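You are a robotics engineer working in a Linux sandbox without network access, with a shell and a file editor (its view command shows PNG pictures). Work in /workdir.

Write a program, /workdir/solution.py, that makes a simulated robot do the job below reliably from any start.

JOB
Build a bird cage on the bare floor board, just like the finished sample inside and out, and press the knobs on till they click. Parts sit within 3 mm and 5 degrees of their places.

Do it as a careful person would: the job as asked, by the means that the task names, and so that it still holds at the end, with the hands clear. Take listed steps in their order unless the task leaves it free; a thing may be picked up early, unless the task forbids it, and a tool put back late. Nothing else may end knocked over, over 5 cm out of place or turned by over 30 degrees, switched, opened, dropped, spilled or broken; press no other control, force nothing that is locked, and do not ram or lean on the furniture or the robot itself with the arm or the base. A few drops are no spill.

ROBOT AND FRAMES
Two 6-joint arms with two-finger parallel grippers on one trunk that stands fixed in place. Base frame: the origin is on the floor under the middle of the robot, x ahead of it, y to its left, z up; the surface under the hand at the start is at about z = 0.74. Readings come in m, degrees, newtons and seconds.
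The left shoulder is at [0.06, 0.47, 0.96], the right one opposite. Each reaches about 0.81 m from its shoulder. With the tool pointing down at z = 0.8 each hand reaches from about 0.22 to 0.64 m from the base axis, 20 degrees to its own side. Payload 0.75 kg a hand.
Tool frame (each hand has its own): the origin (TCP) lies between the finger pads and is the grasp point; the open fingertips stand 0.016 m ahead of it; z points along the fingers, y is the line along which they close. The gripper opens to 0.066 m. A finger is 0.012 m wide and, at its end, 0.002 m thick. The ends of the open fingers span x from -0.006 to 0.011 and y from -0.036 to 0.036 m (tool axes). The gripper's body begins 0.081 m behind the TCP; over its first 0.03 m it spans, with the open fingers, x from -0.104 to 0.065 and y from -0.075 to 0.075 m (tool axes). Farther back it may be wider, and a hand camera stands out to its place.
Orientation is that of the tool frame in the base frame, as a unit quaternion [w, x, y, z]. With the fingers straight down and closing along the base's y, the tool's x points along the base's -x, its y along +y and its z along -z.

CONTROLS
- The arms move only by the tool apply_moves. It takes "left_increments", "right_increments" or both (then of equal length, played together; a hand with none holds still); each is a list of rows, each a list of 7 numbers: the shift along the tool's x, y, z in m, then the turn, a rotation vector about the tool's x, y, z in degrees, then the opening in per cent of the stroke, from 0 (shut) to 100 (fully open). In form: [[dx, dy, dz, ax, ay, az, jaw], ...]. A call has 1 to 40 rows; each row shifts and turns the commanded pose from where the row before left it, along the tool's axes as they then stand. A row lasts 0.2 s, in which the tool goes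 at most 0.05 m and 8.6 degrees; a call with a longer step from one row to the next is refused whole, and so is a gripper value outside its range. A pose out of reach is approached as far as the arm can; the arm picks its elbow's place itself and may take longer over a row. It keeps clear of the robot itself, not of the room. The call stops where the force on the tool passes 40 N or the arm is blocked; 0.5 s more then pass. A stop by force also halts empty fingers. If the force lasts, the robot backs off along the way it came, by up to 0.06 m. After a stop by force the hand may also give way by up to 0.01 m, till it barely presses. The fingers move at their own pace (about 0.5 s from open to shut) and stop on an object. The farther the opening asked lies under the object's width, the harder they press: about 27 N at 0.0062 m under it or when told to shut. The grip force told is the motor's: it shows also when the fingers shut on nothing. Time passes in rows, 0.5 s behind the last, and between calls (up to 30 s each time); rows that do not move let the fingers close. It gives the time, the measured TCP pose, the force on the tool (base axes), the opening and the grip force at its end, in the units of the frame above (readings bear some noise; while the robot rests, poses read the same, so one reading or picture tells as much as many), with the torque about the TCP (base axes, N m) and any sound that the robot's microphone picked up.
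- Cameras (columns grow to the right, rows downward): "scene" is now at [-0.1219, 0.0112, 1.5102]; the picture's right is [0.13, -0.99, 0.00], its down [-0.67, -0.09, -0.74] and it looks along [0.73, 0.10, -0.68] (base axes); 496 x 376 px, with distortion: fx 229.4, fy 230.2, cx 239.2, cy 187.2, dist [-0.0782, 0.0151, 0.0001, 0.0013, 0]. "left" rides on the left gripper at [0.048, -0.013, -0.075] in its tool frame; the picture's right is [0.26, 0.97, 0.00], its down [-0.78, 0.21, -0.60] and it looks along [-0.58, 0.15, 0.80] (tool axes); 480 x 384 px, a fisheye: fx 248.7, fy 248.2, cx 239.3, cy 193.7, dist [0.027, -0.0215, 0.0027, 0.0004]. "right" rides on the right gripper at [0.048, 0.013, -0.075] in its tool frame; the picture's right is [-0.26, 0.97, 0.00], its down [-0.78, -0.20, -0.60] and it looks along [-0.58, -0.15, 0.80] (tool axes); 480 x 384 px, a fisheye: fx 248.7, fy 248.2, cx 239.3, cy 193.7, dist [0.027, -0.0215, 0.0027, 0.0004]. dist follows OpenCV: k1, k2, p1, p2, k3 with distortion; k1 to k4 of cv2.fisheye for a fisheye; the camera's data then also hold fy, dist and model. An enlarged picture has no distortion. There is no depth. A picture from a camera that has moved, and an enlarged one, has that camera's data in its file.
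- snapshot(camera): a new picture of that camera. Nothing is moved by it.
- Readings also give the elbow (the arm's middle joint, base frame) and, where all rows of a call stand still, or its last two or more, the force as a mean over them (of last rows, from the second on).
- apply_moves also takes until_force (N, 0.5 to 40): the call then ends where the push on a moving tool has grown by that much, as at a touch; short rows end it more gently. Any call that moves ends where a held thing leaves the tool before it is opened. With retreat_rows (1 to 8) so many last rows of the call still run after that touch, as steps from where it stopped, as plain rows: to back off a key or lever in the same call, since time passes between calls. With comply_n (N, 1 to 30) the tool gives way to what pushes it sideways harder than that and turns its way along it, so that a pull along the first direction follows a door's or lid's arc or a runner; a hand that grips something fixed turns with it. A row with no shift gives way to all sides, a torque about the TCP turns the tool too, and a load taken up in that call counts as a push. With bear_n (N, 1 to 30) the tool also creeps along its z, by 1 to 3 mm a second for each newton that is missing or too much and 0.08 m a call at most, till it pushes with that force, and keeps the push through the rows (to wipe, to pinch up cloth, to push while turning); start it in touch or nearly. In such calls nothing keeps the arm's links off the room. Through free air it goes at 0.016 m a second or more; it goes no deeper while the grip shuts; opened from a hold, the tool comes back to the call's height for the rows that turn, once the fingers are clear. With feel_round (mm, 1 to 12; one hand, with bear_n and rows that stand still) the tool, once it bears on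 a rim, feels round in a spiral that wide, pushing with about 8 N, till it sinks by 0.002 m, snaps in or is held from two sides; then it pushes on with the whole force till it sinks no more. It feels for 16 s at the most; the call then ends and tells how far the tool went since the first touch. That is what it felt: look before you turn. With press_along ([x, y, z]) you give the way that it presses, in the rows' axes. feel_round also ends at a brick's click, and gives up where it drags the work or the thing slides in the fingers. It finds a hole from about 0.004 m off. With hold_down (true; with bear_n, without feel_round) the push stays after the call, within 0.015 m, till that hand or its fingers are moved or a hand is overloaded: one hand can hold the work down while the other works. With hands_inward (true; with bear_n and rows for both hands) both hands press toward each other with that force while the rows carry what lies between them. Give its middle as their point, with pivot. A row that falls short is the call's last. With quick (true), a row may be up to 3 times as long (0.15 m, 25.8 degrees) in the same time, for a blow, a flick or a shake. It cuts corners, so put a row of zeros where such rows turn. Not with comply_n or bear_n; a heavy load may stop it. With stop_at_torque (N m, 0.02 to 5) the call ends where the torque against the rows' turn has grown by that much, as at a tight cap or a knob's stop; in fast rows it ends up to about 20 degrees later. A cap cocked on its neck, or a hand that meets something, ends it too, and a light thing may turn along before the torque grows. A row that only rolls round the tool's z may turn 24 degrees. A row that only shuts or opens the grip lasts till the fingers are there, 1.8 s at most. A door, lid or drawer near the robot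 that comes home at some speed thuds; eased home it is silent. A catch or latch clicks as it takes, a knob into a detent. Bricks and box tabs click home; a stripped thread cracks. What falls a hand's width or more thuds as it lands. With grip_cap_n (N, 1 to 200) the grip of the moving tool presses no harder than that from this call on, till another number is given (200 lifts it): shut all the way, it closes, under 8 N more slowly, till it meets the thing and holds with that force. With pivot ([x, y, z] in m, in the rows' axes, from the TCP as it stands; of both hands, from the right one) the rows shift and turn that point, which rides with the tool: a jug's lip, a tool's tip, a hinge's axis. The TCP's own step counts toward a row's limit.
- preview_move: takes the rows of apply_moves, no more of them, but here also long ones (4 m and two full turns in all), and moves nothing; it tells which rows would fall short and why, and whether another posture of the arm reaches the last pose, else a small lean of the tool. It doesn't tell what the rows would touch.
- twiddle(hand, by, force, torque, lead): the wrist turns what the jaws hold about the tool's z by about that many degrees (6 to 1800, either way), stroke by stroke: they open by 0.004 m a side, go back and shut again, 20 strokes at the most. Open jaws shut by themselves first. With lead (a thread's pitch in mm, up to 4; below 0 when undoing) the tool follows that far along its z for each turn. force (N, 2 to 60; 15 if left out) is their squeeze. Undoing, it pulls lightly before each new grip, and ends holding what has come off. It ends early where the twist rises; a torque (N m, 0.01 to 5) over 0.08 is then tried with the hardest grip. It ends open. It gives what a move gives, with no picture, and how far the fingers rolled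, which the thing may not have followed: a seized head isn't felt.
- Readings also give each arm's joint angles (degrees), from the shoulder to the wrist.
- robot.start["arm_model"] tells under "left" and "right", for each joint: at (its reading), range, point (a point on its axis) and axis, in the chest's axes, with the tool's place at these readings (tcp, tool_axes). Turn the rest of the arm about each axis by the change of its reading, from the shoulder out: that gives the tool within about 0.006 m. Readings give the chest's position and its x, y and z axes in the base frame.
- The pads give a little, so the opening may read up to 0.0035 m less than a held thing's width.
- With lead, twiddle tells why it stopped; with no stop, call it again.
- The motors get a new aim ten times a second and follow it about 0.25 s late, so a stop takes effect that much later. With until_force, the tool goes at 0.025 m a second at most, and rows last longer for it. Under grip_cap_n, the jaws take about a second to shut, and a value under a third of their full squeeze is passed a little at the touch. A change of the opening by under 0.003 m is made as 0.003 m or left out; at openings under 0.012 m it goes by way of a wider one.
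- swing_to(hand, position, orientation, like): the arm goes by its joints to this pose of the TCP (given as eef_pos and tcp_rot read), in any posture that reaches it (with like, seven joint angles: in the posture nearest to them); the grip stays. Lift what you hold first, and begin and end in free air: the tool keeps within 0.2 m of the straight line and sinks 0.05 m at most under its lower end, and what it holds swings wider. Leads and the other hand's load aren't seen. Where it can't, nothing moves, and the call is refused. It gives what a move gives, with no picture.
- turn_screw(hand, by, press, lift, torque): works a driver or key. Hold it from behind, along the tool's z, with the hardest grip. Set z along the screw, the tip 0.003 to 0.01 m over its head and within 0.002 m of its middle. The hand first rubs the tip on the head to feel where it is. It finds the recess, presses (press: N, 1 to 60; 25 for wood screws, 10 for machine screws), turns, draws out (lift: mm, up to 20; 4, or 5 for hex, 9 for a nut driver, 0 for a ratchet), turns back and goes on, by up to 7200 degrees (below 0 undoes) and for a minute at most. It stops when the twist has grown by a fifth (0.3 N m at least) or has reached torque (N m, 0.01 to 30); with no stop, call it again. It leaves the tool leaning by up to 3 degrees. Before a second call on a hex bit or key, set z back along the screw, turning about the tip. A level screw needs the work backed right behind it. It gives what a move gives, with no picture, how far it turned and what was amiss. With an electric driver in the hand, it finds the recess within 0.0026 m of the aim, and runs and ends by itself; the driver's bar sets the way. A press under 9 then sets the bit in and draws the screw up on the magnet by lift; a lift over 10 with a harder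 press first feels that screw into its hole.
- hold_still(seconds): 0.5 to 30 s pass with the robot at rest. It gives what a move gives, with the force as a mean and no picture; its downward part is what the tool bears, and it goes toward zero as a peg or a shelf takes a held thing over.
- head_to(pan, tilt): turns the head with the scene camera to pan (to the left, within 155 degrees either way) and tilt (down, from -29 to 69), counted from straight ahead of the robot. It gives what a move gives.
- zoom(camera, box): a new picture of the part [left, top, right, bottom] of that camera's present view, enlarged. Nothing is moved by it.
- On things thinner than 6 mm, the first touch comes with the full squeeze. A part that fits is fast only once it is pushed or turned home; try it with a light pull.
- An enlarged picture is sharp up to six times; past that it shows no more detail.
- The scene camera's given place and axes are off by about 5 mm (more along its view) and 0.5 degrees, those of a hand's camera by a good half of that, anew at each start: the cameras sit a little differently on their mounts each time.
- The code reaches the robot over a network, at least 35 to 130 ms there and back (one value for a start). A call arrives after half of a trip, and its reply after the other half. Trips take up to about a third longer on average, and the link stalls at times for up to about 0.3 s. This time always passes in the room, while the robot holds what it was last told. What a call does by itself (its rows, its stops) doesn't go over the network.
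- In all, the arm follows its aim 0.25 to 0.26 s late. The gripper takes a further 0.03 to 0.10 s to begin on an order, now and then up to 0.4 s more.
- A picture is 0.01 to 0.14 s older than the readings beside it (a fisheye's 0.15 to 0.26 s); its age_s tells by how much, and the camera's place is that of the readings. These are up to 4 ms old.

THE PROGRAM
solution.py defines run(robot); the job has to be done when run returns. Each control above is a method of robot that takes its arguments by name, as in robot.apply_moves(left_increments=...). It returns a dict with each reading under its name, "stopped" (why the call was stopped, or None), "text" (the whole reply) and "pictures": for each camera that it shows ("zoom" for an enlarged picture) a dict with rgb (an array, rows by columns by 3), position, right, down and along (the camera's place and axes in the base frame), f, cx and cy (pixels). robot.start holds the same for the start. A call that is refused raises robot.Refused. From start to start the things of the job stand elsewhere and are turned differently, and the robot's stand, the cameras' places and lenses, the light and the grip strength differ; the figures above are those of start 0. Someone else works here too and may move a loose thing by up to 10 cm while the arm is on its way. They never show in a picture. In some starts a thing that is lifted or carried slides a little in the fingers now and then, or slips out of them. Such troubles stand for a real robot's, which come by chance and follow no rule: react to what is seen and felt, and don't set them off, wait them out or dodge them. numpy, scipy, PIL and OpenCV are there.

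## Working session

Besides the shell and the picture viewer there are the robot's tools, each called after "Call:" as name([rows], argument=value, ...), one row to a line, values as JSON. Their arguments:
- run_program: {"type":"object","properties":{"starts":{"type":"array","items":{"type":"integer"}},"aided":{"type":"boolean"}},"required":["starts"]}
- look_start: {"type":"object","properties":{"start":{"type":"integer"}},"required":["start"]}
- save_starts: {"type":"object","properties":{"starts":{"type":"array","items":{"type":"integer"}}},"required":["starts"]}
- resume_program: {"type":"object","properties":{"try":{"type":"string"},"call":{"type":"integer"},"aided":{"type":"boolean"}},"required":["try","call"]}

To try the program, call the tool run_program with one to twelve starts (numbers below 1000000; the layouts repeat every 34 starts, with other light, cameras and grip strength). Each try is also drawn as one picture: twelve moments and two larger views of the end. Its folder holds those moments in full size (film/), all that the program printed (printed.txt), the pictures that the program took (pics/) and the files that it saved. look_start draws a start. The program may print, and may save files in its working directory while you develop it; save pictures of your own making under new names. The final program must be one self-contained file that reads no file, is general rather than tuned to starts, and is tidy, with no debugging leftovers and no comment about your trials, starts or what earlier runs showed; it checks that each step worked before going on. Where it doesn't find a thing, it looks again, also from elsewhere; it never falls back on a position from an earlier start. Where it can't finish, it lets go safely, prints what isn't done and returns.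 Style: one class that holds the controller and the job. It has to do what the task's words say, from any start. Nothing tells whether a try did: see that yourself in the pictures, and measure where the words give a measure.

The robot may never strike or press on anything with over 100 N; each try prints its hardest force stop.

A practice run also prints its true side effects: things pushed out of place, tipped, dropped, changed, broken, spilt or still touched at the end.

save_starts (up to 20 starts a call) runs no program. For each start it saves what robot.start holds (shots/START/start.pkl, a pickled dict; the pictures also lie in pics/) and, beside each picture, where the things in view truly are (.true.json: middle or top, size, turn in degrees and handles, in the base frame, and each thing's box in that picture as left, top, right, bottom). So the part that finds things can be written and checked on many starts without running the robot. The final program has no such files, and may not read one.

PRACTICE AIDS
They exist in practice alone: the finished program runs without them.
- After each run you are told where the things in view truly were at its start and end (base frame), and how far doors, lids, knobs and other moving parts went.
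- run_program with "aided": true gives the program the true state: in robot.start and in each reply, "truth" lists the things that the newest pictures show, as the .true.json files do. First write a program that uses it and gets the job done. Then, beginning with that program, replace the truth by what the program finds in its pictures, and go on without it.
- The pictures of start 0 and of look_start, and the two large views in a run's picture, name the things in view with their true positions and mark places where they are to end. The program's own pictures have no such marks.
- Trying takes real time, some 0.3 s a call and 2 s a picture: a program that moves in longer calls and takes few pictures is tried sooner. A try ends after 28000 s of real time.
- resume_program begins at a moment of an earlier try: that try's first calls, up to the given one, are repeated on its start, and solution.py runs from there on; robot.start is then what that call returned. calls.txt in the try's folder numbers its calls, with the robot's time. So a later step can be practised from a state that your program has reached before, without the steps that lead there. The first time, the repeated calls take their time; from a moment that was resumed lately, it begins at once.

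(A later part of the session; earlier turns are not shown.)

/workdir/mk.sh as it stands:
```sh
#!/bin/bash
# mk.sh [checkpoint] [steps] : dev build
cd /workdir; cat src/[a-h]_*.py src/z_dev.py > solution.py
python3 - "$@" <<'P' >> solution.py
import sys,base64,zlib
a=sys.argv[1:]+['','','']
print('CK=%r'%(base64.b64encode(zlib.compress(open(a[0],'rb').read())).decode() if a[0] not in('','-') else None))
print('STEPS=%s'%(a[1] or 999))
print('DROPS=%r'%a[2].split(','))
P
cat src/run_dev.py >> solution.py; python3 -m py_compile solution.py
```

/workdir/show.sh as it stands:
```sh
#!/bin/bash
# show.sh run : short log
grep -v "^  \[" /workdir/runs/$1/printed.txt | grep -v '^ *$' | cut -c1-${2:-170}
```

Call:
run_program(starts=[43,45,63,70,54,59,64,65,67,68,69,71])

```text
start 43: the program ran to its end; ended at 849 s after 562 calls; force stops 0; side effects: none; picture: runs/025_start43/film.png
truly, at the start (base frame, m): cage floor board middle [0.561, 0.058, 0.75], turned 29.0 degrees; cage post middle [0.405, -0.19, 0.84], turned -88.0 degrees; cage post middle [0.407, -0.239, 0.84], turned -88.0 degrees; cage post middle [0.409, -0.289, 0.84], turned -88.0 degrees; cage post middle [0.411, -0.339, 0.84], turned -88.0 degrees; short cage wall middle [0.494, 0.386, 0.822], turned -96.0 degrees; short cage wall middle [0.564, 0.379, 0.822], turned -96.0 degrees; cage door wall middle [0.633, 0.372, 0.822], turned -96.0 degrees; long cage wall middle [0.703, 0.365, 0.822], turned -96.0 degrees; bird perch middle [0.403, -0.14, 0.788], turned -88.0 degrees; seed cup middle [0.328, -0.197, 0.756], turned -28.0 degrees; cage roof middle [0.637, -0.245, 0.76], turned -31.0 degrees; corner knob middle [0.404, 0.377, 0.75], turned -61.0 degrees; corner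 knob middle [0.331, 0.155, 0.75], turned -129.0 degrees; corner knob middle [0.334, 0.056, 0.75], turned -49.0 degrees; corner knob middle [0.487, 0.233, 0.75], turned 34.0 degrees
truly, at the end (base frame, m): cage floor board middle [0.433, 0.006, 0.75], turned 14.0 degrees; cage post middle [0.519, 0.107, 0.84], turned 16.0 degrees; cage post middle [0.552, -0.024, 0.84], turned 15.0 degrees; cage post middle [0.343, -0.077, 0.84], turned -165.0 degrees; cage post middle [0.31, 0.055, 0.84], turned 14.0 degrees; short cage wall middle [0.491, 0.387, 0.823], turned -96.0 degrees; short cage wall middle [0.404, 0.178, 0.758], turned -86.0 degrees; cage door wall middle [0.633, 0.372, 0.822], turned -96.0 degrees; long cage wall middle [0.703, 0.365, 0.822], turned -96.0 degrees; bird perch middle [0.387, 0.004, 0.788], turned 14.0 degrees; seed cup middle [0.482, 0.029, 0.762], turned -4.0 degrees; cage roof middle [0.637, -0.245, 0.76], turned -31.0 degrees; corner knob middle [0.404, 0.377, 0.75], turned -61.0 degrees; corner knob middle [0.318, 0.119, 0.75], turned 86.0 degrees; corner knob middle [0.375, 0.194, 0.75], turned -131.0 degrees
 26.05 at [554.36 -23.24 840.51] 14 0.0s
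   leans [-0.06  0.14  0.64  0.43  0.14  0.53  0.25 -0.07]
== @552 t=830 pass short wall 2/wallR left cost 9.7 tilt 12 to [439.62 138.34 998.3 ]
  [146@556] match scene+left ok short wall 2/wallR:0.84/556 all 0.83 strain 0.6 moved [-0.06  0.02  0.  ] [-0.02  0.03 -0.01] 0.1s
   jaws @559 0 -> 0.0
the fingers missed the short wall 2 of the wall rack
Not done: a short wall isn't in its place; a short wall isn't in its place; a door wall isn't in its place; a long wall isn't in its place; a roof isn't in its place; a knob isn't in its place; a knob isn't in its place; a knob isn't in its place; a knob isn't in its place
END 6 clicked 0 fails 13 cpu 126

start 45: the program ran to its end; ended at 1047 s after 741 calls; force stops 0; side effects: none; picture: runs/025_start45/film.png
truly, at the start (base frame, m): cage floor board middle [0.553, 0.139, 0.75], turned 90.0 degrees; cage post middle [0.392, -0.193, 0.84], turned -100.0 degrees; cage post middle [0.383, -0.242, 0.84], turned -100.0 degrees; cage post middle [0.374, -0.292, 0.84], turned -100.0 degrees; cage post middle [0.365, -0.341, 0.84], turned -100.0 degrees; short cage wall middle [0.389, 0.368, 0.822], turned -67.0 degrees; short cage wall middle [0.453, 0.396, 0.822], turned -67.0 degrees; cage door wall middle [0.517, 0.423, 0.822], turned -67.0 degrees; long cage wall middle [0.582, 0.451, 0.822], turned -67.0 degrees; bird perch middle [0.401, -0.144, 0.788], turned -100.0 degrees; seed cup middle [0.329, 0.166, 0.756], turned 64.0 degrees; cage roof middle [0.626, -0.176, 0.76], turned 90.0 degrees; corner knob middle [0.356, 0.251, 0.75], turned 63.0 degrees; corner knob middle [0.457, -0.038, 0.75], turned 144.0 degrees; corner knob middle [0.371, 0.021, 0.75], turned 7.0 degrees; corner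 knob middle [0.304, 0.315, 0.75], turned -117.0 degrees
truly, at the end (base frame, m): cage floor board middle [0.371, 0.047, 0.75], turned 75.0 degrees; cage post middle [0.456, 0.136, 0.84], turned -14.0 degrees; cage post middle [0.268, -0.037, 0.84], turned 165.0 degrees; cage post middle [0.325, 0.171, 0.84], turned 75.0 degrees; cage post middle [0.399, -0.072, 0.84], turned -105.0 degrees; short cage wall middle [0.39, 0.366, 0.822], turned -67.0 degrees; short cage wall middle [0.39, 0.154, 0.834], turned -16.0 degrees; cage door wall middle [0.428, 0.032, 0.834], turned 75.0 degrees; long cage wall middle [0.415, 0.5, 0.763], turned -19.0 degrees; bird perch middle [0.35, 0.006, 0.788], turned -105.0 degrees; seed cup middle [0.376, 0.099, 0.762], turned -40.0 degrees; cage roof middle [0.626, -0.176, 0.76], turned 90.0 degrees; corner knob middle [0.499, 0.248, 0.75], turned -133.0 degrees; corner knob middle [0.32, -0.473, 0.75], turned 7.0 degrees; corner knob middle [0.457, -0.426, 0.75], turned -47.0 degrees; corner knob middle [0.304, 0.315, 0.75], turned -117.0 degrees
840.49] -105 0.0s
  [194@732] best_of scene post 2/postR n=1 worth 9.21 at [453.99 134.85 840.49] -14 0.0s
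   leans [ 0.21 -0.18 -0.21  0.42  0.42 -0.24  0.1  -0.28]
== @732 t=1030 pass long wall 4/wallR left cost 10.1 tilt 11 to [475.77 132.95 989.35]
  [195@736] match scene+left ok long wall 4/wallR:0.52/636 all 0.52 strain 0.8 moved [ 0.47  0.5  -0.11] [ 0.06 -0.   -0.21] 0.1s
   jaws @738 0 -> 0.0
the fingers missed the long wall 4 of the wall rack
Not done: a short wall isn't in its place; a long wall isn't in its place; a roof isn't in its place; a knob isn't in its place; a knob isn't in its place; a knob isn't in its place; a knob isn't in its place
END 8 clicked 0 fails 16 cpu 155

start 63: the program ran to its end; ended at 1353 s after 882 calls; force stops 0; side effects: none; picture: runs/025_start63/film.png
truly, at the start (base frame, m): cage floor board middle [0.579, 0.041, 0.75], turned 90.0 degrees; cage post middle [0.435, -0.259, 0.84], turned -89.0 degrees; cage post middle [0.436, -0.309, 0.84], turned -89.0 degrees; cage post middle [0.437, -0.359, 0.84], turned -89.0 degrees; cage post middle [0.438, -0.409, 0.84], turned -89.0 degrees; short cage wall middle [0.494, 0.269, 0.822], turned -84.0 degrees; short cage wall middle [0.564, 0.277, 0.822], turned -84.0 degrees; cage door wall middle [0.633, 0.285, 0.822], turned -84.0 degrees; long cage wall middle [0.703, 0.293, 0.822], turned -84.0 degrees; bird perch middle [0.434, -0.209, 0.788], turned -89.0 degrees; seed cup middle [0.532, -0.129, 0.756], turned -106.0 degrees; cage roof middle [0.705, -0.318, 0.76], turned -78.0 degrees; corner knob middle [0.437, 0.165, 0.75], turned -169.0 degrees; corner knob middle [0.396, 0.28, 0.75], turned -129.0 degrees; corner knob middle [0.403, -0.019, 0.75], turned 168.0 degrees; corner knob middle [0.362, -0.393, 0.75], turned 4.0 degrees
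truly, at the end (base frame, m): cage floor board middle [0.453, -0.031, 0.75], turned 94.0 degrees; cage post middle [0.369, 0.073, 0.84], turned 94.0 degrees; cage post middle [0.382, -0.143, 0.84], turned -86.0 degrees; cage post middle [0.518, -0.135, 0.84], turned -86.0 degrees; cage post middle [0.504, 0.081, 0.841], turned -87.0 degrees; short cage wall middle [0.45, -0.139, 0.834], turned 4.0 degrees; short cage wall middle [0.437, 0.077, 0.834], turned 3.0 degrees; cage door wall middle [0.511, -0.027, 0.834], turned -86.0 degrees; long cage wall middle [0.375, -0.035, 0.834], turned -86.0 degrees; bird perch middle [0.446, -0.076, 0.788], turned -87.0 degrees; seed cup middle [0.44, 0.021, 0.762], turned -131.0 degrees; cage roof middle [0.443, -0.031, 0.931], turned -86.0 degrees; corner knob middle [0.382, -0.143, 0.932], turned 84.0 degrees; corner knob middle [0.504, 0.081, 0.932], turned 75.0 degrees; corner knob middle [0.518, -0.135, 0.932], turned -41.0 degrees; corner knob middle [0.369, 0.073, 0.932], turned -171.0 degrees
@860] match left+right ok knob 2:0.69/221 board:0.88/70 perch 1/postR:0.62/68 all 0.62 strain 3.3 moved [ 0.16 -0.04  0.36] [-0.18 -0.09  0.09] 0.4s
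   plug off -7.8 [ 0.41 -0.71  8.13] [ 0.13 -0.31  0.08] tool [-0.16 -0.2  -0.89]
  [239@866] match scene+left+right ok knob 2:0.96/270 board:0.80/109 perch 1/postR:0.61/231 all 0.74 strain 4.7 moved [ 0.32 -0.6   1.99] [-0.07 -0.08 -0.07] 0.7s
== @869 press knob 2
  [240@874] match scene+right ok knob 2:0.95/151 board:0.86/174 perch 1/postR:0.66/165 all 0.77 strain 2.2 moved [-0.15 -0.03  0.01] [-0.09  0.13 -0.1 ] 0.5s
  TEXT 878 heard: snap
   press 22 [ 0.28  0.11 -0.62] [-2.1, -4.0, 17.7]
The cage is built.
END 15 clicked 4 fails 3 cpu 211

start 70: the program ran to its end; ended at 461 s after 227 calls; force stops 0; side effects: none; picture: runs/025_start70/film.png
truly, at the start (base frame, m): cage floor board middle [0.561, -0.05, 0.75], turned -90.0 degrees; cage post middle [0.444, -0.325, 0.84], turned -104.0 degrees; cage post middle [0.432, -0.373, 0.84], turned -104.0 degrees; cage post middle [0.419, -0.422, 0.84], turned -104.0 degrees; cage post middle [0.407, -0.47, 0.84], turned -104.0 degrees; short cage wall middle [0.483, 0.218, 0.822], turned -89.0 degrees; short cage wall middle [0.553, 0.219, 0.822], turned -89.0 degrees; cage door wall middle [0.623, 0.219, 0.822], turned -89.0 degrees; long cage wall middle [0.693, 0.22, 0.822], turned -89.0 degrees; bird perch middle [0.457, -0.276, 0.788], turned -104.0 degrees; seed cup middle [0.396, -0.17, 0.756], turned -88.0 degrees; cage roof middle [0.71, -0.288, 0.76], turned 4.0 degrees; corner knob middle [0.558, 0.374, 0.75], turned -33.0 degrees; corner knob middle [0.411, 0.077, 0.75], turned -93.0 degrees; corner knob middle [0.44, 0.006, 0.75], turned 95.0 degrees; corner knob middle [0.571, 0.117, 0.75], turned -44.0 degrees
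truly, at the end (base frame, m): cage floor board middle [0.532, -0.066, 0.75], turned -91.0 degrees; cage post middle [0.444, -0.325, 0.84], turned -104.0 degrees; cage post middle [0.432, -0.373, 0.84], turned -104.0 degrees; cage post middle [0.419, -0.422, 0.84], turned -104.0 degrees; cage post middle [0.407, -0.47, 0.84], turned -104.0 degrees; short cage wall middle [0.483, 0.218, 0.822], turned -89.0 degrees; short cage wall middle [0.553, 0.219, 0.822], turned -89.0 degrees; cage door wall middle [0.623, 0.219, 0.822], turned -89.0 degrees; long cage wall middle [0.693, 0.22, 0.822], turned -89.0 degrees; bird perch middle [0.457, -0.276, 0.788], turned -104.0 degrees; seed cup middle [0.542, -0.491, 0.756], turned -107.0 degrees; cage roof middle [0.71, -0.288, 0.76], turned 4.0 degrees; corner knob middle [0.558, 0.374, 0.75], turned -33.0 degrees; corner knob middle [0.14, -0.095, 0.056], turned -45.0 degrees; corner knob middle [0.431, -0.022, 0.753], turned -117.0 degrees; corner knob middle [0.571, 0.117, 0.75], turned -44.0 degrees

== @221 [73] fallen knob 2 not found
== @221 t=438 aside knob 3 left cost 5.6 tilt 14 to [438.45 400.42 750.5 ]
  [74@225] best_of scene+left knob 3 n=8 worth 0.00 at [433.84 -22.12 750.5 ] -18 0.4s
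the knob 3 isn't where it was
Not done: a perch isn't in its place; a cup isn't in its place; a post isn't in its place; a post isn't in its place; a post isn't in its place; a post isn't in its place; a short wall isn't in its place; a short wall isn't in its place; a door wall isn't in its place; a long wall isn't in its place; a roof isn't in its place; a knob isn't in its place; a knob isn't in its place; a knob isn't in its place; a knob isn't in its place
END 0 clicked 0 fails 11 cpu 101

start 54: the program ran to its end; ended at 1506 s after 961 calls; force stops 0; side effects: cage right on the floor; picture: runs/025_start54/film.png
truly, at the start (base frame, m): cage floor board middle [0.485, -0.044, 0.75], turned -3.0 degrees; cage post middle [0.39, -0.247, 0.84], turned -97.0 degrees; cage post middle [0.384, -0.297, 0.84], turned -97.0 degrees; cage post middle [0.378, -0.347, 0.84], turned -97.0 degrees; cage post middle [0.372, -0.396, 0.84], turned -97.0 degrees; short cage wall middle [0.449, 0.355, 0.822], turned -102.0 degrees; short cage wall middle [0.518, 0.34, 0.822], turned -102.0 degrees; cage door wall middle [0.586, 0.325, 0.822], turned -102.0 degrees; long cage wall middle [0.654, 0.31, 0.822], turned -102.0 degrees; bird perch middle [0.396, -0.198, 0.788], turned -97.0 degrees; seed cup middle [0.445, 0.151, 0.756], turned 100.0 degrees; cage roof middle [0.576, -0.423, 0.76], turned 3.0 degrees; corner knob middle [0.373, 0.347, 0.75], turned 104.0 degrees; corner knob middle [0.516, 0.109, 0.75], turned 168.0 degrees; corner knob middle [0.517, 0.194, 0.75], turned -8.0 degrees; corner knob middle [0.323, -0.015, 0.75], turned -164.0 degrees
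truly, at the end (base frame, m): cage floor board middle [0.416, -0.031, 0.75], turned -177.0 degrees; cage post middle [0.529, -0.102, 0.84], turned 93.0 degrees; cage post middle [0.313, -0.114, 0.84], turned -86.0 degrees; cage post middle [0.52, 0.034, 0.84], turned 3.0 degrees; cage post middle [0.305, 0.021, 0.84], turned 3.0 degrees; short cage wall middle [0.309, -0.046, 0.834], turned 93.0 degrees; cage door wall middle [0.413, 0.028, 0.834], turned 4.0 degrees; long cage wall middle [0.421, -0.108, 0.834], turned -177.0 degrees; bird perch middle [0.462, -0.037, 0.788], turned 3.0 degrees; seed cup middle [0.365, -0.044, 0.762], turned 72.0 degrees; cage roof middle [0.576, -0.423, 0.76], turned 3.0 degrees; corner knob middle [0.373, 0.347, 0.75], turned 104.0 degrees; corner knob middle [0.38, 0.52, 0.75], turned -178.0 degrees; corner knob middle [0.517, 0.194, 0.75], turned -8.0 degrees; corner knob middle [0.503, -0.26, 0.75], turned -2.0 degrees; post rack middle [0.384, -0.297, 0.75], turned -97.0 degrees
allR left 0.42@[860 109 790] 0.42@[843 115 817] 0.41@[896 100 792] 0.3s
  [g@960] short wall 2/wallR left+scene 0.28@[633 634 801] 0.26@[600 659 801] 0.23@[505 333 739] 0.6s
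  [g@960] short wall 2/wallR scene+left 0.25@[709 633 773] 0.25@[697 629 775] 0.23@[493 332 745] 0.5s
  [287@960] best_of left+scene short wall 2/wallR n=8 worth 49.51 at [505.54 336.63 738.04] -94 0.5s
== @960 [287] fallen short wall 2/wallR [505.54 336.63 738.04] up [ 0.09  1.   -0.  ]
no short wall was at hand
Not done: a short wall isn't in its place; a roof isn't in its place; a knob isn't in its place; a knob isn't in its place; a knob isn't in its place; a knob isn't in its place
END 9 clicked 0 fails 13 cpu 288

start 59: the program ran to its end; ended at 680 s after 401 calls; force stops 0; side effects: none; picture: runs/025_start59/film.png
truly, at the start (base frame, m): cage floor board middle [0.63, 0.111, 0.75], turned -94.0 degrees; cage post middle [0.47, -0.112, 0.84], turned -90.0 degrees; cage post middle [0.469, -0.162, 0.84], turned -90.0 degrees; cage post middle [0.469, -0.212, 0.84], turned -90.0 degrees; cage post middle [0.469, -0.262, 0.84], turned -90.0 degrees; short cage wall middle [0.486, 0.366, 0.822], turned -63.0 degrees; short cage wall middle [0.548, 0.398, 0.822], turned -63.0 degrees; cage door wall middle [0.61, 0.43, 0.822], turned -63.0 degrees; long cage wall middle [0.672, 0.462, 0.822], turned -63.0 degrees; bird perch middle [0.47, -0.062, 0.788], turned -90.0 degrees; seed cup middle [0.419, 0.042, 0.756], turned 80.0 degrees; cage roof middle [0.685, -0.259, 0.76], turned 95.0 degrees; corner knob middle [0.46, 0.181, 0.75], turned -170.0 degrees; corner knob middle [0.478, 0.126, 0.75], turned 159.0 degrees; corner knob middle [0.366, 0.298, 0.75], turned -26.0 degrees; corner knob middle [0.385, -0.165, 0.75], turned 24.0 degrees
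truly, at the end (base frame, m): cage floor board middle [0.428, 0.122, 0.75], turned -97.0 degrees; cage post middle [0.469, -0.112, 0.84], turned -90.0 degrees; cage post middle [0.469, -0.162, 0.84], turned -90.0 degrees; cage post middle [0.357, 0.022, 0.84], turned 83.0 degrees; cage post middle [0.469, -0.262, 0.84], turned -90.0 degrees; short cage wall middle [0.486, 0.366, 0.822], turned -63.0 degrees; short cage wall middle [0.548, 0.398, 0.822], turned -63.0 degrees; cage door wall middle [0.61, 0.43, 0.822], turned -63.0 degrees; long cage wall middle [0.672, 0.462, 0.822], turned -63.0 degrees; bird perch middle [0.575, -0.454, 0.748], turned 149.0 degrees; seed cup middle [0.43, 0.07, 0.762], turned 109.0 degrees; cage roof middle [0.685, -0.259, 0.76], turned 95.0 degrees; corner knob middle [0.399, 0.349, 0.75], turned 163.0 degrees; corner knob middle [0.401, 0.467, 0.75], turned 14.0 degrees; corner knob middle [0.656, 0.243, 0.75], turned 66.0 degrees; corner knob middle [0.385, -0.165, 0.75], turned 24.0 degrees
of the post rack can't be brought to its place
the perch 1 of the post rack can't be brought to its place
the perch 1 of the post rack can't be brought to its place
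the perch 1 of the post rack can't be brought to its place
the perch 1 of the post rack can't be brought to its place
Not done: a perch isn't in its place; a post isn't in its place; a post isn't in its place; a post isn't in its place; a short wall isn't in its place; a short wall isn't in its place; a door wall isn't in its place; a long wall isn't in its place; a roof isn't in its place; a knob isn't in its place; a knob isn't in its place; a knob isn't in its place; a knob isn't in its place
END 2 clicked 0 fails 13 cpu 102

start 64: the program ran to its end; ended at 2288 s after 1369 calls; force stops 0; side effects: none; picture: runs/025_start64/film.png
truly, at the start (base frame, m): cage floor board middle [0.534, -0.011, 0.75], turned 162.0 degrees; cage post middle [0.416, -0.244, 0.84], turned -88.0 degrees; cage post middle [0.418, -0.294, 0.84], turned -88.0 degrees; cage post middle [0.419, -0.344, 0.84], turned -88.0 degrees; cage post middle [0.421, -0.394, 0.84], turned -88.0 degrees; short cage wall middle [0.428, 0.227, 0.822], turned -69.0 degrees; short cage wall middle [0.493, 0.252, 0.822], turned -69.0 degrees; cage door wall middle [0.559, 0.276, 0.822], turned -69.0 degrees; long cage wall middle [0.624, 0.301, 0.822], turned -69.0 degrees; bird perch middle [0.415, -0.194, 0.788], turned -88.0 degrees; seed cup middle [0.319, -0.202, 0.756], turned 59.0 degrees; cage roof middle [0.652, -0.403, 0.76], turned 79.0 degrees; corner knob middle [0.334, 0.075, 0.75], turned 125.0 degrees; corner knob middle [0.348, 0.146, 0.75], turned 146.0 degrees; corner knob middle [0.353, -0.369, 0.75], turned 79.0 degrees; corner knob middle [0.346, -0.074, 0.75], turned -142.0 degrees
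truly, at the end (base frame, m): cage floor board middle [0.443, 0.004, 0.75], turned 135.0 degrees; cage post middle [0.561, -0.031, 0.84], turned 45.0 degrees; cage post middle [0.418, -0.294, 0.84], turned -88.0 degrees; cage post middle [0.419, -0.344, 0.84], turned -88.0 degrees; cage post middle [0.421, -0.394, 0.84], turned -88.0 degrees; short cage wall middle [0.428, 0.227, 0.822], turned -69.0 degrees; short cage wall middle [0.493, 0.252, 0.822], turned -69.0 degrees; cage door wall middle [0.559, 0.276, 0.822], turned -69.0 degrees; long cage wall middle [0.624, 0.301, 0.822], turned -69.0 degrees; bird perch middle [0.354, 0.403, 0.748], turned 48.0 degrees; seed cup middle [0.4, 0.035, 0.762], turned 142.0 degrees; cage roof middle [0.652, -0.403, 0.76], turned 79.0 degrees; corner knob middle [0.405, 0.45, 0.75], turned -11.0 degrees; corner knob middle [0.348, 0.146, 0.75], turned 146.0 degrees; corner knob middle [0.353, -0.369, 0.75], turned 79.0 degrees; corner knob middle [0.362, -0.516, 0.75], turned -3.0 degrees
> 10.9
== @1352 t=2248 pass perch 1/postR right cost 6.8 tilt 70 to [423.23 -94.01 900.98]
  [167@1358] match scene+left+right ok perch 1/postR:0.74/775 board:0.90/410 post 2/postR:0.87/50 all 0.77 strain 2.4 moved [-0.53  1.32  0.54] [-0.11  0.43 -0.02] 0.2s
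   jaws @1360 0 -> 10.9
Not done: a perch isn't in its place; a post isn't in its place; a post isn't in its place; a post isn't in its place; a short wall isn't in its place; a short wall isn't in its place; a door wall isn't in its place; a long wall isn't in its place; a roof isn't in its place; a knob isn't in its place; a knob isn't in its place; a knob isn't in its place; a knob isn't in its place
END 2 clicked 0 fails 2 cpu 166

start 65: the program ran to its end; ended at 1189 s after 808 calls; force stops 0; side effects: none; picture: runs/025_start65/film.png
truly, at the start (base frame, m): cage floor board middle [0.468, 0.105, 0.75], turned -76.0 degrees; cage post middle [0.366, -0.176, 0.84], turned -84.0 degrees; cage post middle [0.371, -0.226, 0.84], turned -84.0 degrees; cage post middle [0.377, -0.276, 0.84], turned -84.0 degrees; cage post middle [0.382, -0.325, 0.84], turned -84.0 degrees; short cage wall middle [0.365, 0.417, 0.822], turned -87.0 degrees; short cage wall middle [0.435, 0.421, 0.822], turned -87.0 degrees; cage door wall middle [0.505, 0.424, 0.822], turned -87.0 degrees; long cage wall middle [0.575, 0.428, 0.822], turned -87.0 degrees; bird perch middle [0.36, -0.126, 0.788], turned -84.0 degrees; seed cup middle [0.289, 0.358, 0.756], turned 90.0 degrees; cage roof middle [0.6, -0.202, 0.76], turned 92.0 degrees; corner knob middle [0.391, 0.299, 0.75], turned 34.0 degrees; corner knob middle [0.274, -0.091, 0.75], turned 96.0 degrees; corner knob middle [0.263, -0.189, 0.75], turned -173.0 degrees; corner knob middle [0.284, -0.322, 0.75], turned -21.0 degrees
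truly, at the end (base frame, m): cage floor board middle [0.377, 0.043, 0.75], turned -17.0 degrees; cage post middle [0.297, 0.148, 0.84], turned 73.0 degrees; cage post middle [0.256, 0.018, 0.84], turned -17.0 degrees; cage post middle [0.463, -0.045, 0.84], turned -107.0 degrees; cage post middle [0.503, 0.084, 0.841], turned -107.0 degrees; short cage wall middle [0.483, 0.019, 0.834], turned 73.0 degrees; short cage wall middle [0.276, 0.084, 0.834], turned -107.0 degrees; cage door wall middle [0.36, -0.014, 0.834], turned -17.0 degrees; long cage wall middle [0.4, 0.116, 0.834], turned -17.0 degrees; bird perch middle [0.336, 0.065, 0.788], turned 163.0 degrees; seed cup middle [0.429, 0.036, 0.762], turned -80.0 degrees; cage roof middle [0.38, 0.052, 0.931], turned 163.0 degrees; corner knob middle [0.297, 0.148, 0.932], turned 43.0 degrees; corner knob middle [0.503, 0.085, 0.932], turned -95.0 degrees; corner knob middle [0.463, -0.045, 0.932], turned -71.0 degrees; corner knob middle [0.256, 0.018, 0.932], turned 155.0 degrees
] 0.3s
  [183@787] match left+right ok knob 1:0.72/212 board:0.00/0 perch 1/postR:0.00/0 all 0.63 strain 2.7 moved [0.13 0.1  0.18] [ 0.69 -0.44  0.05] 0.4s
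   plug off -9.8 [-0.94 -0.06  6.19] [ 0.13 -0.17  0.28] tool [-1.03 -0.89 -2.83]
  [184@793] match scene+left+right ok knob 1:0.89/277 board:0.79/25 perch 1/postR:0.00/0 all 0.70 strain 4.6 moved [-0.76  0.2   2.03] [-0.   -0.14 -0.08] 0.6s
== @796 press knob 1
  [185@801] match scene+left ok knob 1:0.97/144 board:0.72/86 perch 1/postR:0.00/0 all 0.72 strain 2.5 moved [-0.08 -0.07  0.01] [ 0.04  0.13 -0.05] 0.3s
  TEXT 804 heard: snap
   press 22 [ 0.45 -0.1  -0.63] [-2.7, 2.6, 17.1]
The cage is built.
END 15 clicked 4 fails 4 cpu 166

start 67: the program ran to its end; ended at 1255 s after 870 calls; force stops 0; side effects: none; picture: runs/025_start67/film.png
truly, at the start (base frame, m): cage floor board middle [0.464, 0.059, 0.75], turned -101.0 degrees; cage post middle [0.303, -0.214, 0.84], turned -96.0 degrees; cage post middle [0.298, -0.264, 0.84], turned -96.0 degrees; cage post middle [0.292, -0.313, 0.84], turned -96.0 degrees; cage post middle [0.287, -0.363, 0.84], turned -96.0 degrees; short cage wall middle [0.393, 0.333, 0.822], turned -85.0 degrees; short cage wall middle [0.463, 0.339, 0.822], turned -85.0 degrees; cage door wall middle [0.533, 0.346, 0.822], turned -85.0 degrees; long cage wall middle [0.603, 0.352, 0.822], turned -85.0 degrees; bird perch middle [0.308, -0.164, 0.788], turned -96.0 degrees; seed cup middle [0.416, -0.139, 0.756], turned 110.0 degrees; cage roof middle [0.548, -0.337, 0.76], turned -8.0 degrees; corner knob middle [0.284, 0.295, 0.75], turned 111.0 degrees; corner knob middle [0.324, 0.372, 0.75], turned 85.0 degrees; corner knob middle [0.267, 0.18, 0.75], turned 158.0 degrees; corner knob middle [0.291, 0.049, 0.75], turned 155.0 degrees
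truly, at the end (base frame, m): cage floor board middle [0.364, 0.04, 0.75], turned -179.0 degrees; cage post middle [0.474, -0.035, 0.84], turned 90.0 degrees; cage post middle [0.257, -0.039, 0.841], turned -178.0 degrees; cage post middle [0.255, 0.097, 0.84], turned 1.0 degrees; cage post middle [0.471, 0.101, 0.841], turned -89.0 degrees; short cage wall middle [0.472, 0.033, 0.834], turned 91.0 degrees; short cage wall middle [0.256, 0.028, 0.834], turned -89.0 degrees; cage door wall middle [0.363, 0.099, 0.834], turned 1.0 degrees; long cage wall middle [0.365, -0.037, 0.834], turned 1.0 degrees; bird perch middle [0.409, 0.032, 0.788], turned 1.0 degrees; seed cup middle [0.312, 0.029, 0.762], turned 102.0 degrees; cage roof middle [0.364, 0.031, 0.931], turned 1.0 degrees; corner knob middle [0.471, 0.101, 0.932], turned 76.0 degrees; corner knob middle [0.255, 0.097, 0.932], turned -166.0 degrees; corner knob middle [0.474, -0.035, 0.932], turned 131.0 degrees; corner knob middle [0.257, -0.039, 0.932], turned -154.0 degrees
 [190@848] match scene+left+right ok knob 4:0.59/233 board:0.00/0 perch 1/postR:0.73/123 all 0.71 strain 2.5 moved [-0.04 -0.17  0.06] [-0.11  0.07 -0.17] 0.6s
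   plug off -5.8 [-0.77  0.29 10.2 ] [ 0.05 -0.08 -0.1 ] tool [0.66 0.39 1.19]
  [191@854] match scene+left+right ok knob 4:0.80/275 board:0.00/0 perch 1/postR:0.79/167 all 0.74 strain 4.5 moved [ 1.08 -0.22  1.71] [-0.22  0.3   0.03] 0.6s
== @857 press knob 4
  [192@862] match scene+left ok knob 4:0.95/144 board:0.64/61 perch 1/postR:0.81/118 all 0.82 strain 4.2 moved [0.41 0.1  0.05] [ 0.27  0.16 -0.06] 0.4s
  TEXT 866 heard: snap
   press 22 [-0.05 -1.47 -1.29] [4.9, -4.1, 21.7]
The cage is built.
END 15 clicked 4 fails 4 cpu 169

start 68: the program ran to its end; ended at 1288 s after 888 calls; force stops 0; side effects: none; picture: runs/025_start68/film.png
truly, at the start (base frame, m): cage floor board middle [0.523, 0.126, 0.75], turned 91.0 degrees; cage post middle [0.352, -0.177, 0.84], turned -89.0 degrees; cage post middle [0.353, -0.227, 0.84], turned -89.0 degrees; cage post middle [0.354, -0.277, 0.84], turned -89.0 degrees; cage post middle [0.355, -0.327, 0.84], turned -89.0 degrees; short cage wall middle [0.458, 0.393, 0.822], turned -68.0 degrees; short cage wall middle [0.523, 0.42, 0.822], turned -68.0 degrees; cage door wall middle [0.587, 0.446, 0.822], turned -68.0 degrees; long cage wall middle [0.652, 0.472, 0.822], turned -68.0 degrees; bird perch middle [0.351, -0.127, 0.788], turned -89.0 degrees; seed cup middle [0.439, -0.093, 0.756], turned -95.0 degrees; cage roof middle [0.523, -0.326, 0.76], turned 77.0 degrees; corner knob middle [0.281, 0.193, 0.75], turned -108.0 degrees; corner knob middle [0.262, -0.024, 0.75], turned -94.0 degrees; corner knob middle [0.373, 0.426, 0.75], turned 6.0 degrees; corner knob middle [0.289, -0.181, 0.75], turned -85.0 degrees
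truly, at the end (base frame, m): cage floor board middle [0.407, 0.079, 0.75], turned 90.0 degrees; cage post middle [0.467, 0.187, 0.84], turned -1.0 degrees; cage post middle [0.466, -0.029, 0.841], turned 91.0 degrees; cage post middle [0.33, -0.029, 0.84], turned -1.0 degrees; cage post middle [0.331, 0.187, 0.84], turned -90.0 degrees; short cage wall middle [0.399, 0.187, 0.834], turned 0.0 degrees; short cage wall middle [0.398, -0.029, 0.834], turned -180.0 degrees; cage door wall middle [0.466, 0.079, 0.834], turned -90.0 degrees; long cage wall middle [0.33, 0.079, 0.834], turned -90.0 degrees; bird perch middle [0.398, 0.034, 0.788], turned 90.0 degrees; seed cup middle [0.399, 0.131, 0.762], turned 25.0 degrees; cage roof middle [0.398, 0.079, 0.931], turned 90.0 degrees; corner knob middle [0.467, 0.187, 0.932], turned 56.0 degrees; corner knob middle [0.466, -0.029, 0.932], turned -102.0 degrees; corner knob middle [0.33, -0.029, 0.932], turned -172.0 degrees; corner knob middle [0.331, 0.187, 0.932], turned -163.0 degrees
.5s
  [215@866] match left+right ok knob 1:0.71/200 board:0.82/14 perch 1/postR:0.88/31 all 0.62 strain 2.4 moved [ 0.05  0.05 -0.  ] [ 0.45 -0.58  0.23] 0.5s
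   plug off -9.3 [0.56 0.39 6.57] [-0.26 -0.61  0.33] tool [-0.3   0.41 -2.49]
  [216@872] match scene+left+right ok knob 1:0.90/251 board:0.95/61 perch 1/postR:0.74/32 all 0.71 strain 4.3 moved [0.03 0.3  2.  ] [ 0.07 -0.21  0.09] 0.8s
== @875 press knob 1
  [217@880] match scene+left ok knob 1:0.95/136 board:0.76/236 perch 1/postR:0.81/124 all 0.77 strain 2.3 moved [-0.09  0.22 -0.02] [ 0.06  0.14 -0.03] 0.5s
  TEXT 884 heard: snap
   press 22 [ 1.07 -1.91 -0.77] [-1.6, 2.6, 20.1]
The cage is built.
END 15 clicked 4 fails 4 cpu 195

start 69: the program ran to its end; ended at 2132 s after 1105 calls; force stops 0; side effects: cage post0 on the floor; picture: runs/025_start69/film.png
truly, at the start (base frame, m): cage floor board middle [0.508, -0.021, 0.75], turned -100.0 degrees; cage post middle [0.332, -0.259, 0.84], turned -88.0 degrees; cage post middle [0.334, -0.309, 0.84], turned -88.0 degrees; cage post middle [0.335, -0.359, 0.84], turned -88.0 degrees; cage post middle [0.337, -0.409, 0.84], turned -88.0 degrees; short cage wall middle [0.297, 0.321, 0.822], turned -85.0 degrees; short cage wall middle [0.367, 0.327, 0.822], turned -85.0 degrees; cage door wall middle [0.437, 0.332, 0.822], turned -85.0 degrees; long cage wall middle [0.506, 0.338, 0.822], turned -85.0 degrees; bird perch middle [0.33, -0.209, 0.788], turned -88.0 degrees; seed cup middle [0.311, -0.033, 0.756], turned 176.0 degrees; cage roof middle [0.562, -0.377, 0.76], turned 87.0 degrees; corner knob middle [0.47, 0.188, 0.75], turned 84.0 degrees; corner knob middle [0.298, -0.124, 0.75], turned 135.0 degrees; corner knob middle [0.416, -0.202, 0.75], turned 96.0 degrees; corner knob middle [0.289, 0.088, 0.75], turned -138.0 degrees
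truly, at the end (base frame, m): cage floor board middle [0.377, 0.089, 0.75], turned 166.0 degrees; cage post middle [0.041, -0.48, 0.01], turned 35.0 degrees; cage post middle [0.254, 0.041, 0.84], turned -14.0 degrees; cage post middle [0.463, -0.012, 0.84], turned -16.0 degrees; cage post middle [0.287, 0.173, 0.84], turned -102.0 degrees; short cage wall middle [0.297, 0.321, 0.822], turned -85.0 degrees; short cage wall middle [0.367, 0.327, 0.822], turned -85.0 degrees; cage door wall middle [0.437, 0.332, 0.822], turned -85.0 degrees; long cage wall middle [0.506, 0.338, 0.822], turned -85.0 degrees; bird perch middle [0.419, 0.07, 0.788], turned 166.0 degrees; seed cup middle [0.325, 0.093, 0.762], turned 6.0 degrees; cage roof middle [0.562, -0.377, 0.76], turned 87.0 degrees; corner knob middle [0.435, 0.529, 0.75], turned 179.0 degrees; corner knob middle [0.298, -0.124, 0.75], turned 135.0 degrees; corner knob middle [0.416, -0.202, 0.75], turned 96.0 degrees; corner knob middle [0.322, 0.511, 0.75], turned 98.0 degrees
78 0.6s
  [g@1103] post 2/postR left+scene 0.70@[226 337 752] 0.66@[214 319 777] 0.66@[229 343 744] 0.6s
  [g@1103] post 2/postR scene+left 0.68@[230 335 744] 0.65@[232 333 738] 0.65@[221 334 759] 0.5s
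  [272@1103] best_of left+scene post 2/postR n=8 worth 0.00 at [ 224.73 -173.22  740.71] 178 0.6s
== @1103 [272] fallen post 2/postR not found
no post was at hand
Not done: a post isn't in its place; a short wall isn't in its place; a short wall isn't in its place; a door wall isn't in its place; a long wall isn't in its place; a roof isn't in its place; a knob isn't in its place; a knob isn't in its place; a knob isn't in its place; a knob isn't in its place
END 5 clicked 0 fails 17 cpu 491

start 71: the program ran to its end; ended at 1508 s after 948 calls; force stops 0; side effects: none; picture: runs/025_start71/film.png
truly, at the start (base frame, m): cage floor board middle [0.511, 0.162, 0.75], turned -9.0 degrees; cage post middle [0.386, -0.104, 0.84], turned -95.0 degrees; cage post middle [0.382, -0.154, 0.84], turned -95.0 degrees; cage post middle [0.378, -0.204, 0.84], turned -95.0 degrees; cage post middle [0.373, -0.254, 0.84], turned -95.0 degrees; short cage wall middle [0.34, 0.39, 0.822], turned -88.0 degrees; short cage wall middle [0.41, 0.393, 0.822], turned -88.0 degrees; cage door wall middle [0.48, 0.396, 0.822], turned -88.0 degrees; long cage wall middle [0.55, 0.399, 0.822], turned -88.0 degrees; bird perch middle [0.391, -0.055, 0.788], turned -95.0 degrees; seed cup middle [0.285, -0.257, 0.756], turned 159.0 degrees; cage roof middle [0.581, -0.228, 0.76], turned 165.0 degrees; corner knob middle [0.283, 0.312, 0.75], turned 125.0 degrees; corner knob middle [0.299, 0.178, 0.75], turned 37.0 degrees; corner knob middle [0.313, 0.13, 0.75], turned -94.0 degrees; corner knob middle [0.326, 0.24, 0.75], turned 34.0 degrees
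truly, at the end (base frame, m): cage floor board middle [0.383, 0.106, 0.75], turned 0.0 degrees; cage post middle [0.49, 0.184, 0.84], turned 0.0 degrees; cage post middle [0.275, 0.046, 0.84], turned 4.0 degrees; cage post middle [0.491, 0.048, 0.84], turned 179.0 degrees; cage post middle [0.274, 0.183, 0.84], turned -90.0 degrees; short cage wall middle [0.274, 0.115, 0.834], turned -90.0 degrees; short cage wall middle [0.442, -0.075, 0.759], turned -10.0 degrees; cage door wall middle [0.384, 0.048, 0.834], turned 0.0 degrees; long cage wall middle [0.383, 0.183, 0.834], turned 0.0 degrees; bird perch middle [0.338, 0.115, 0.788], turned 0.0 degrees; seed cup middle [0.435, 0.116, 0.762], turned 100.0 degrees; cage roof middle [0.581, -0.228, 0.76], turned 165.0 degrees; corner knob middle [0.283, 0.312, 0.75], turned 125.0 degrees; corner knob middle [0.406, 0.54, 0.75], turned 4.0 degrees; corner knob middle [0.334, 0.519, 0.75], turned 178.0 degrees; corner knob middle [0.323, 0.244, 0.75], turned 126.0 degrees
th 62.65 at [273.19  53.54 841.05] 3 3.1s
  [451@939] best_of scene post 4/postR n=1 worth 8.42 at [489.29  55.9  840.51] 180 0.0s
   leans [-0.06  0.05 -0.29 -0.03 -0.26 -0.21 -0.02  0.47]
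== @939 t=1485 pass short wall 2/wallR right cost 10.4 tilt 15 to [ 507.65  -34.23 1046.52]
  [452@943] match scene+right ok short wall 2/wallR:0.78/398 all 0.77 strain 4.0 moved [ 1.28 -0.86 -0.26] [ 0.06  0.03 -1.99] 0.1s
   jaws @945 0 -> 0.0
the fingers missed the short wall 2 of the wall rack
Not done: a short wall isn't in its place; a roof isn't in its place; a knob isn't in its place; a knob isn't in its place; a knob isn't in its place; a knob isn't in its place
END 9 clicked 0 fails 15 cpu 349
```

```bash
cd /workdir
cat > sh2.sh <<'E'
#!/bin/bash
# sh2.sh run : troubles only
./show.sh $1 ${2:-120} | grep -v "plug off\|corners\|leans\|press\|snap\|File\|^    \|Traceback\|Not done\|jaws" | grep -v "== .* fit " | sed 's/ of the [a-z]* rack//; s/apply_moves stopped in//; s/; the commanded.*//' | uniq -c | sed 's/^ *1 //' | head -${3:-22}
E
chmod +x sh2.sh; for s in 70 59 64; do echo "--- $s"; ./sh2.sh 025_start$s 100 18; done
```

```text
--- 70
DROPS ['knob^', 'knob']
== @43 t=76 aside cup right cost 0.7 tilt 0 to [ 540.59 -490.93  740.  ]
== @59 t=122 aside knob 3 left cost 3.8 tilt 14 to [443.32 421.45 750.5 ]
== DROP knob 3 at [442.49   4.76 784.54]
dropped for practice
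== @79 [38] fallen knob 3 [441.16 -21.98 753.67] up [ 0. -0.  1.]
== @79 t=162 aside knob 3 left cost 5.4 tilt 48 to [411.99 379.25 750.5 ]
the knob 3 has moved
== @86 t=178 pull board right cost 2.6 tilt 30 width 30 to [538.12 -65.23] -90
== @105 t=217 aside knob 2 left cost 2.8 tilt 0 to [432.33 411.27 750.5 ]
== DROP knob 2 at [378.29 113.32 991.29]
  TEXT 116 heard: thud, thud
dropped for practice
== @127 [45] fallen knob 2 not found
== @127 t=258 aside knob 3 left cost 5.6 tilt 14 to [417.15 333.82 750.5 ]
the knob 3 isn't where it was
== @141 [49] fallen knob 2 not found
== @141 t=285 aside knob 3 left cost 6.6 tilt 14 to [460.39 405.34 750.5 ]
--- 59
DROPS ['perch', 'wall']
== @43 t=84 aside cup left cost 1.2 tilt 0 to [436.01 547.2  740.  ]
== @62 t=136 aside knob 3 left cost 3.8 tilt 0 to [400.31 462.34 750.5 ]
the fingers missed the knob 3
== @75 t=167 aside knob 1 left cost 3.6 tilt 0 to [394.4 484.  750.5]
== @92 t=202 aside knob 3 left cost 4.8 tilt 0 to [408.65 367.49 750.5 ]
the knob 3 isn't where it was
== @103 t=231 aside knob 3 left cost 4.5 tilt 0 to [390.74 347.27 750.5 ]
== @123 t=267 pull board left cost 7.3 tilt 45 width 30 to [440. 125.] -93
== @142 t=308 pull board left cost 4.6 tilt 30 width 30 to [440. 125.] -96
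== @157 t=339 pull board left cost 0.4 tilt 0 width 30 to [440. 125.] -97
== @173 t=366 aside knob 4 left cost 5.7 tilt 28 to [642.53 196.94 750.5 ]
== @190 t=398 aside knob 4 left cost 5.0 tilt 28 to [650.   191.66 750.5 ]
== @206 t=415 aside knob 4 left cost 4.7 tilt 28 to [649.49 191.88 750.5 ]
== @222 t=438 aside knob 4 left cost 4.8 tilt 28 to [660.35 241.98 750.5 ]
== @238 t=456 aside knob 4 left cost 5.1 tilt 28 to [664.92 246.6  750.5 ]
== DROP perch 1 at [447.18 162.29 819.24]
dropped for practice
--- 64
DROPS ['post^', 'perch']
== @50 t=94 aside knob 1 left cost 2.3 tilt 0 to [396.88 441.81 750.5 ]
== @68 t=154 pull board right cost 0.8 tilt 20 width 55 to [440.  -0.] 135
== @86 t=184 aside knob 2 right cost 2.5 tilt 0 to [ 365.03 -502.34  750.5 ]
== DROP post 2 at [ 418.18 -241.3   870.03]
dropped for practice
== @152 [52] fallen post 2/postR [ 418.87 -241.    840.5 ] up [0. 0. 1.]
== DROP perch 1 at [480.62 -98.77 936.11]
  TEXT 202 heard: thud
dropped for practice
== @213 [59] fallen perch 1/postR [433.09 -64.14 768.05] up [-1.    0.02 -0.06]
== @213 t=376 pass perch 1/postR right cost 8.1 tilt 3 to [451.93  64.36 967.79]
== @236 t=419 pass perch 1/postR left cost 12.3 tilt 38 to [ 293.86  -30.72 1089.92]
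== @250 t=444 pass perch 1/postR right cost 6.8 tilt 35 to [ 431.44 -124.7   866.18]
== @264 t=466 pass perch 1/postR left cost 12.0 tilt 36 to [ 353.67   78.37 1014.35]
== @278 t=488 pass perch 1/postR right cost 6.9 tilt 62 to [ 309.9     1.57 1040.01]
== @292 t=509 pass perch 1/postR left cost 11.9 tilt 48 to [ 429.39  -66.9  1019.92]
== @306 t=529 pass perch 1/postR right cost 6.6 tilt 61 to [418.47   5.55 871.43]
```

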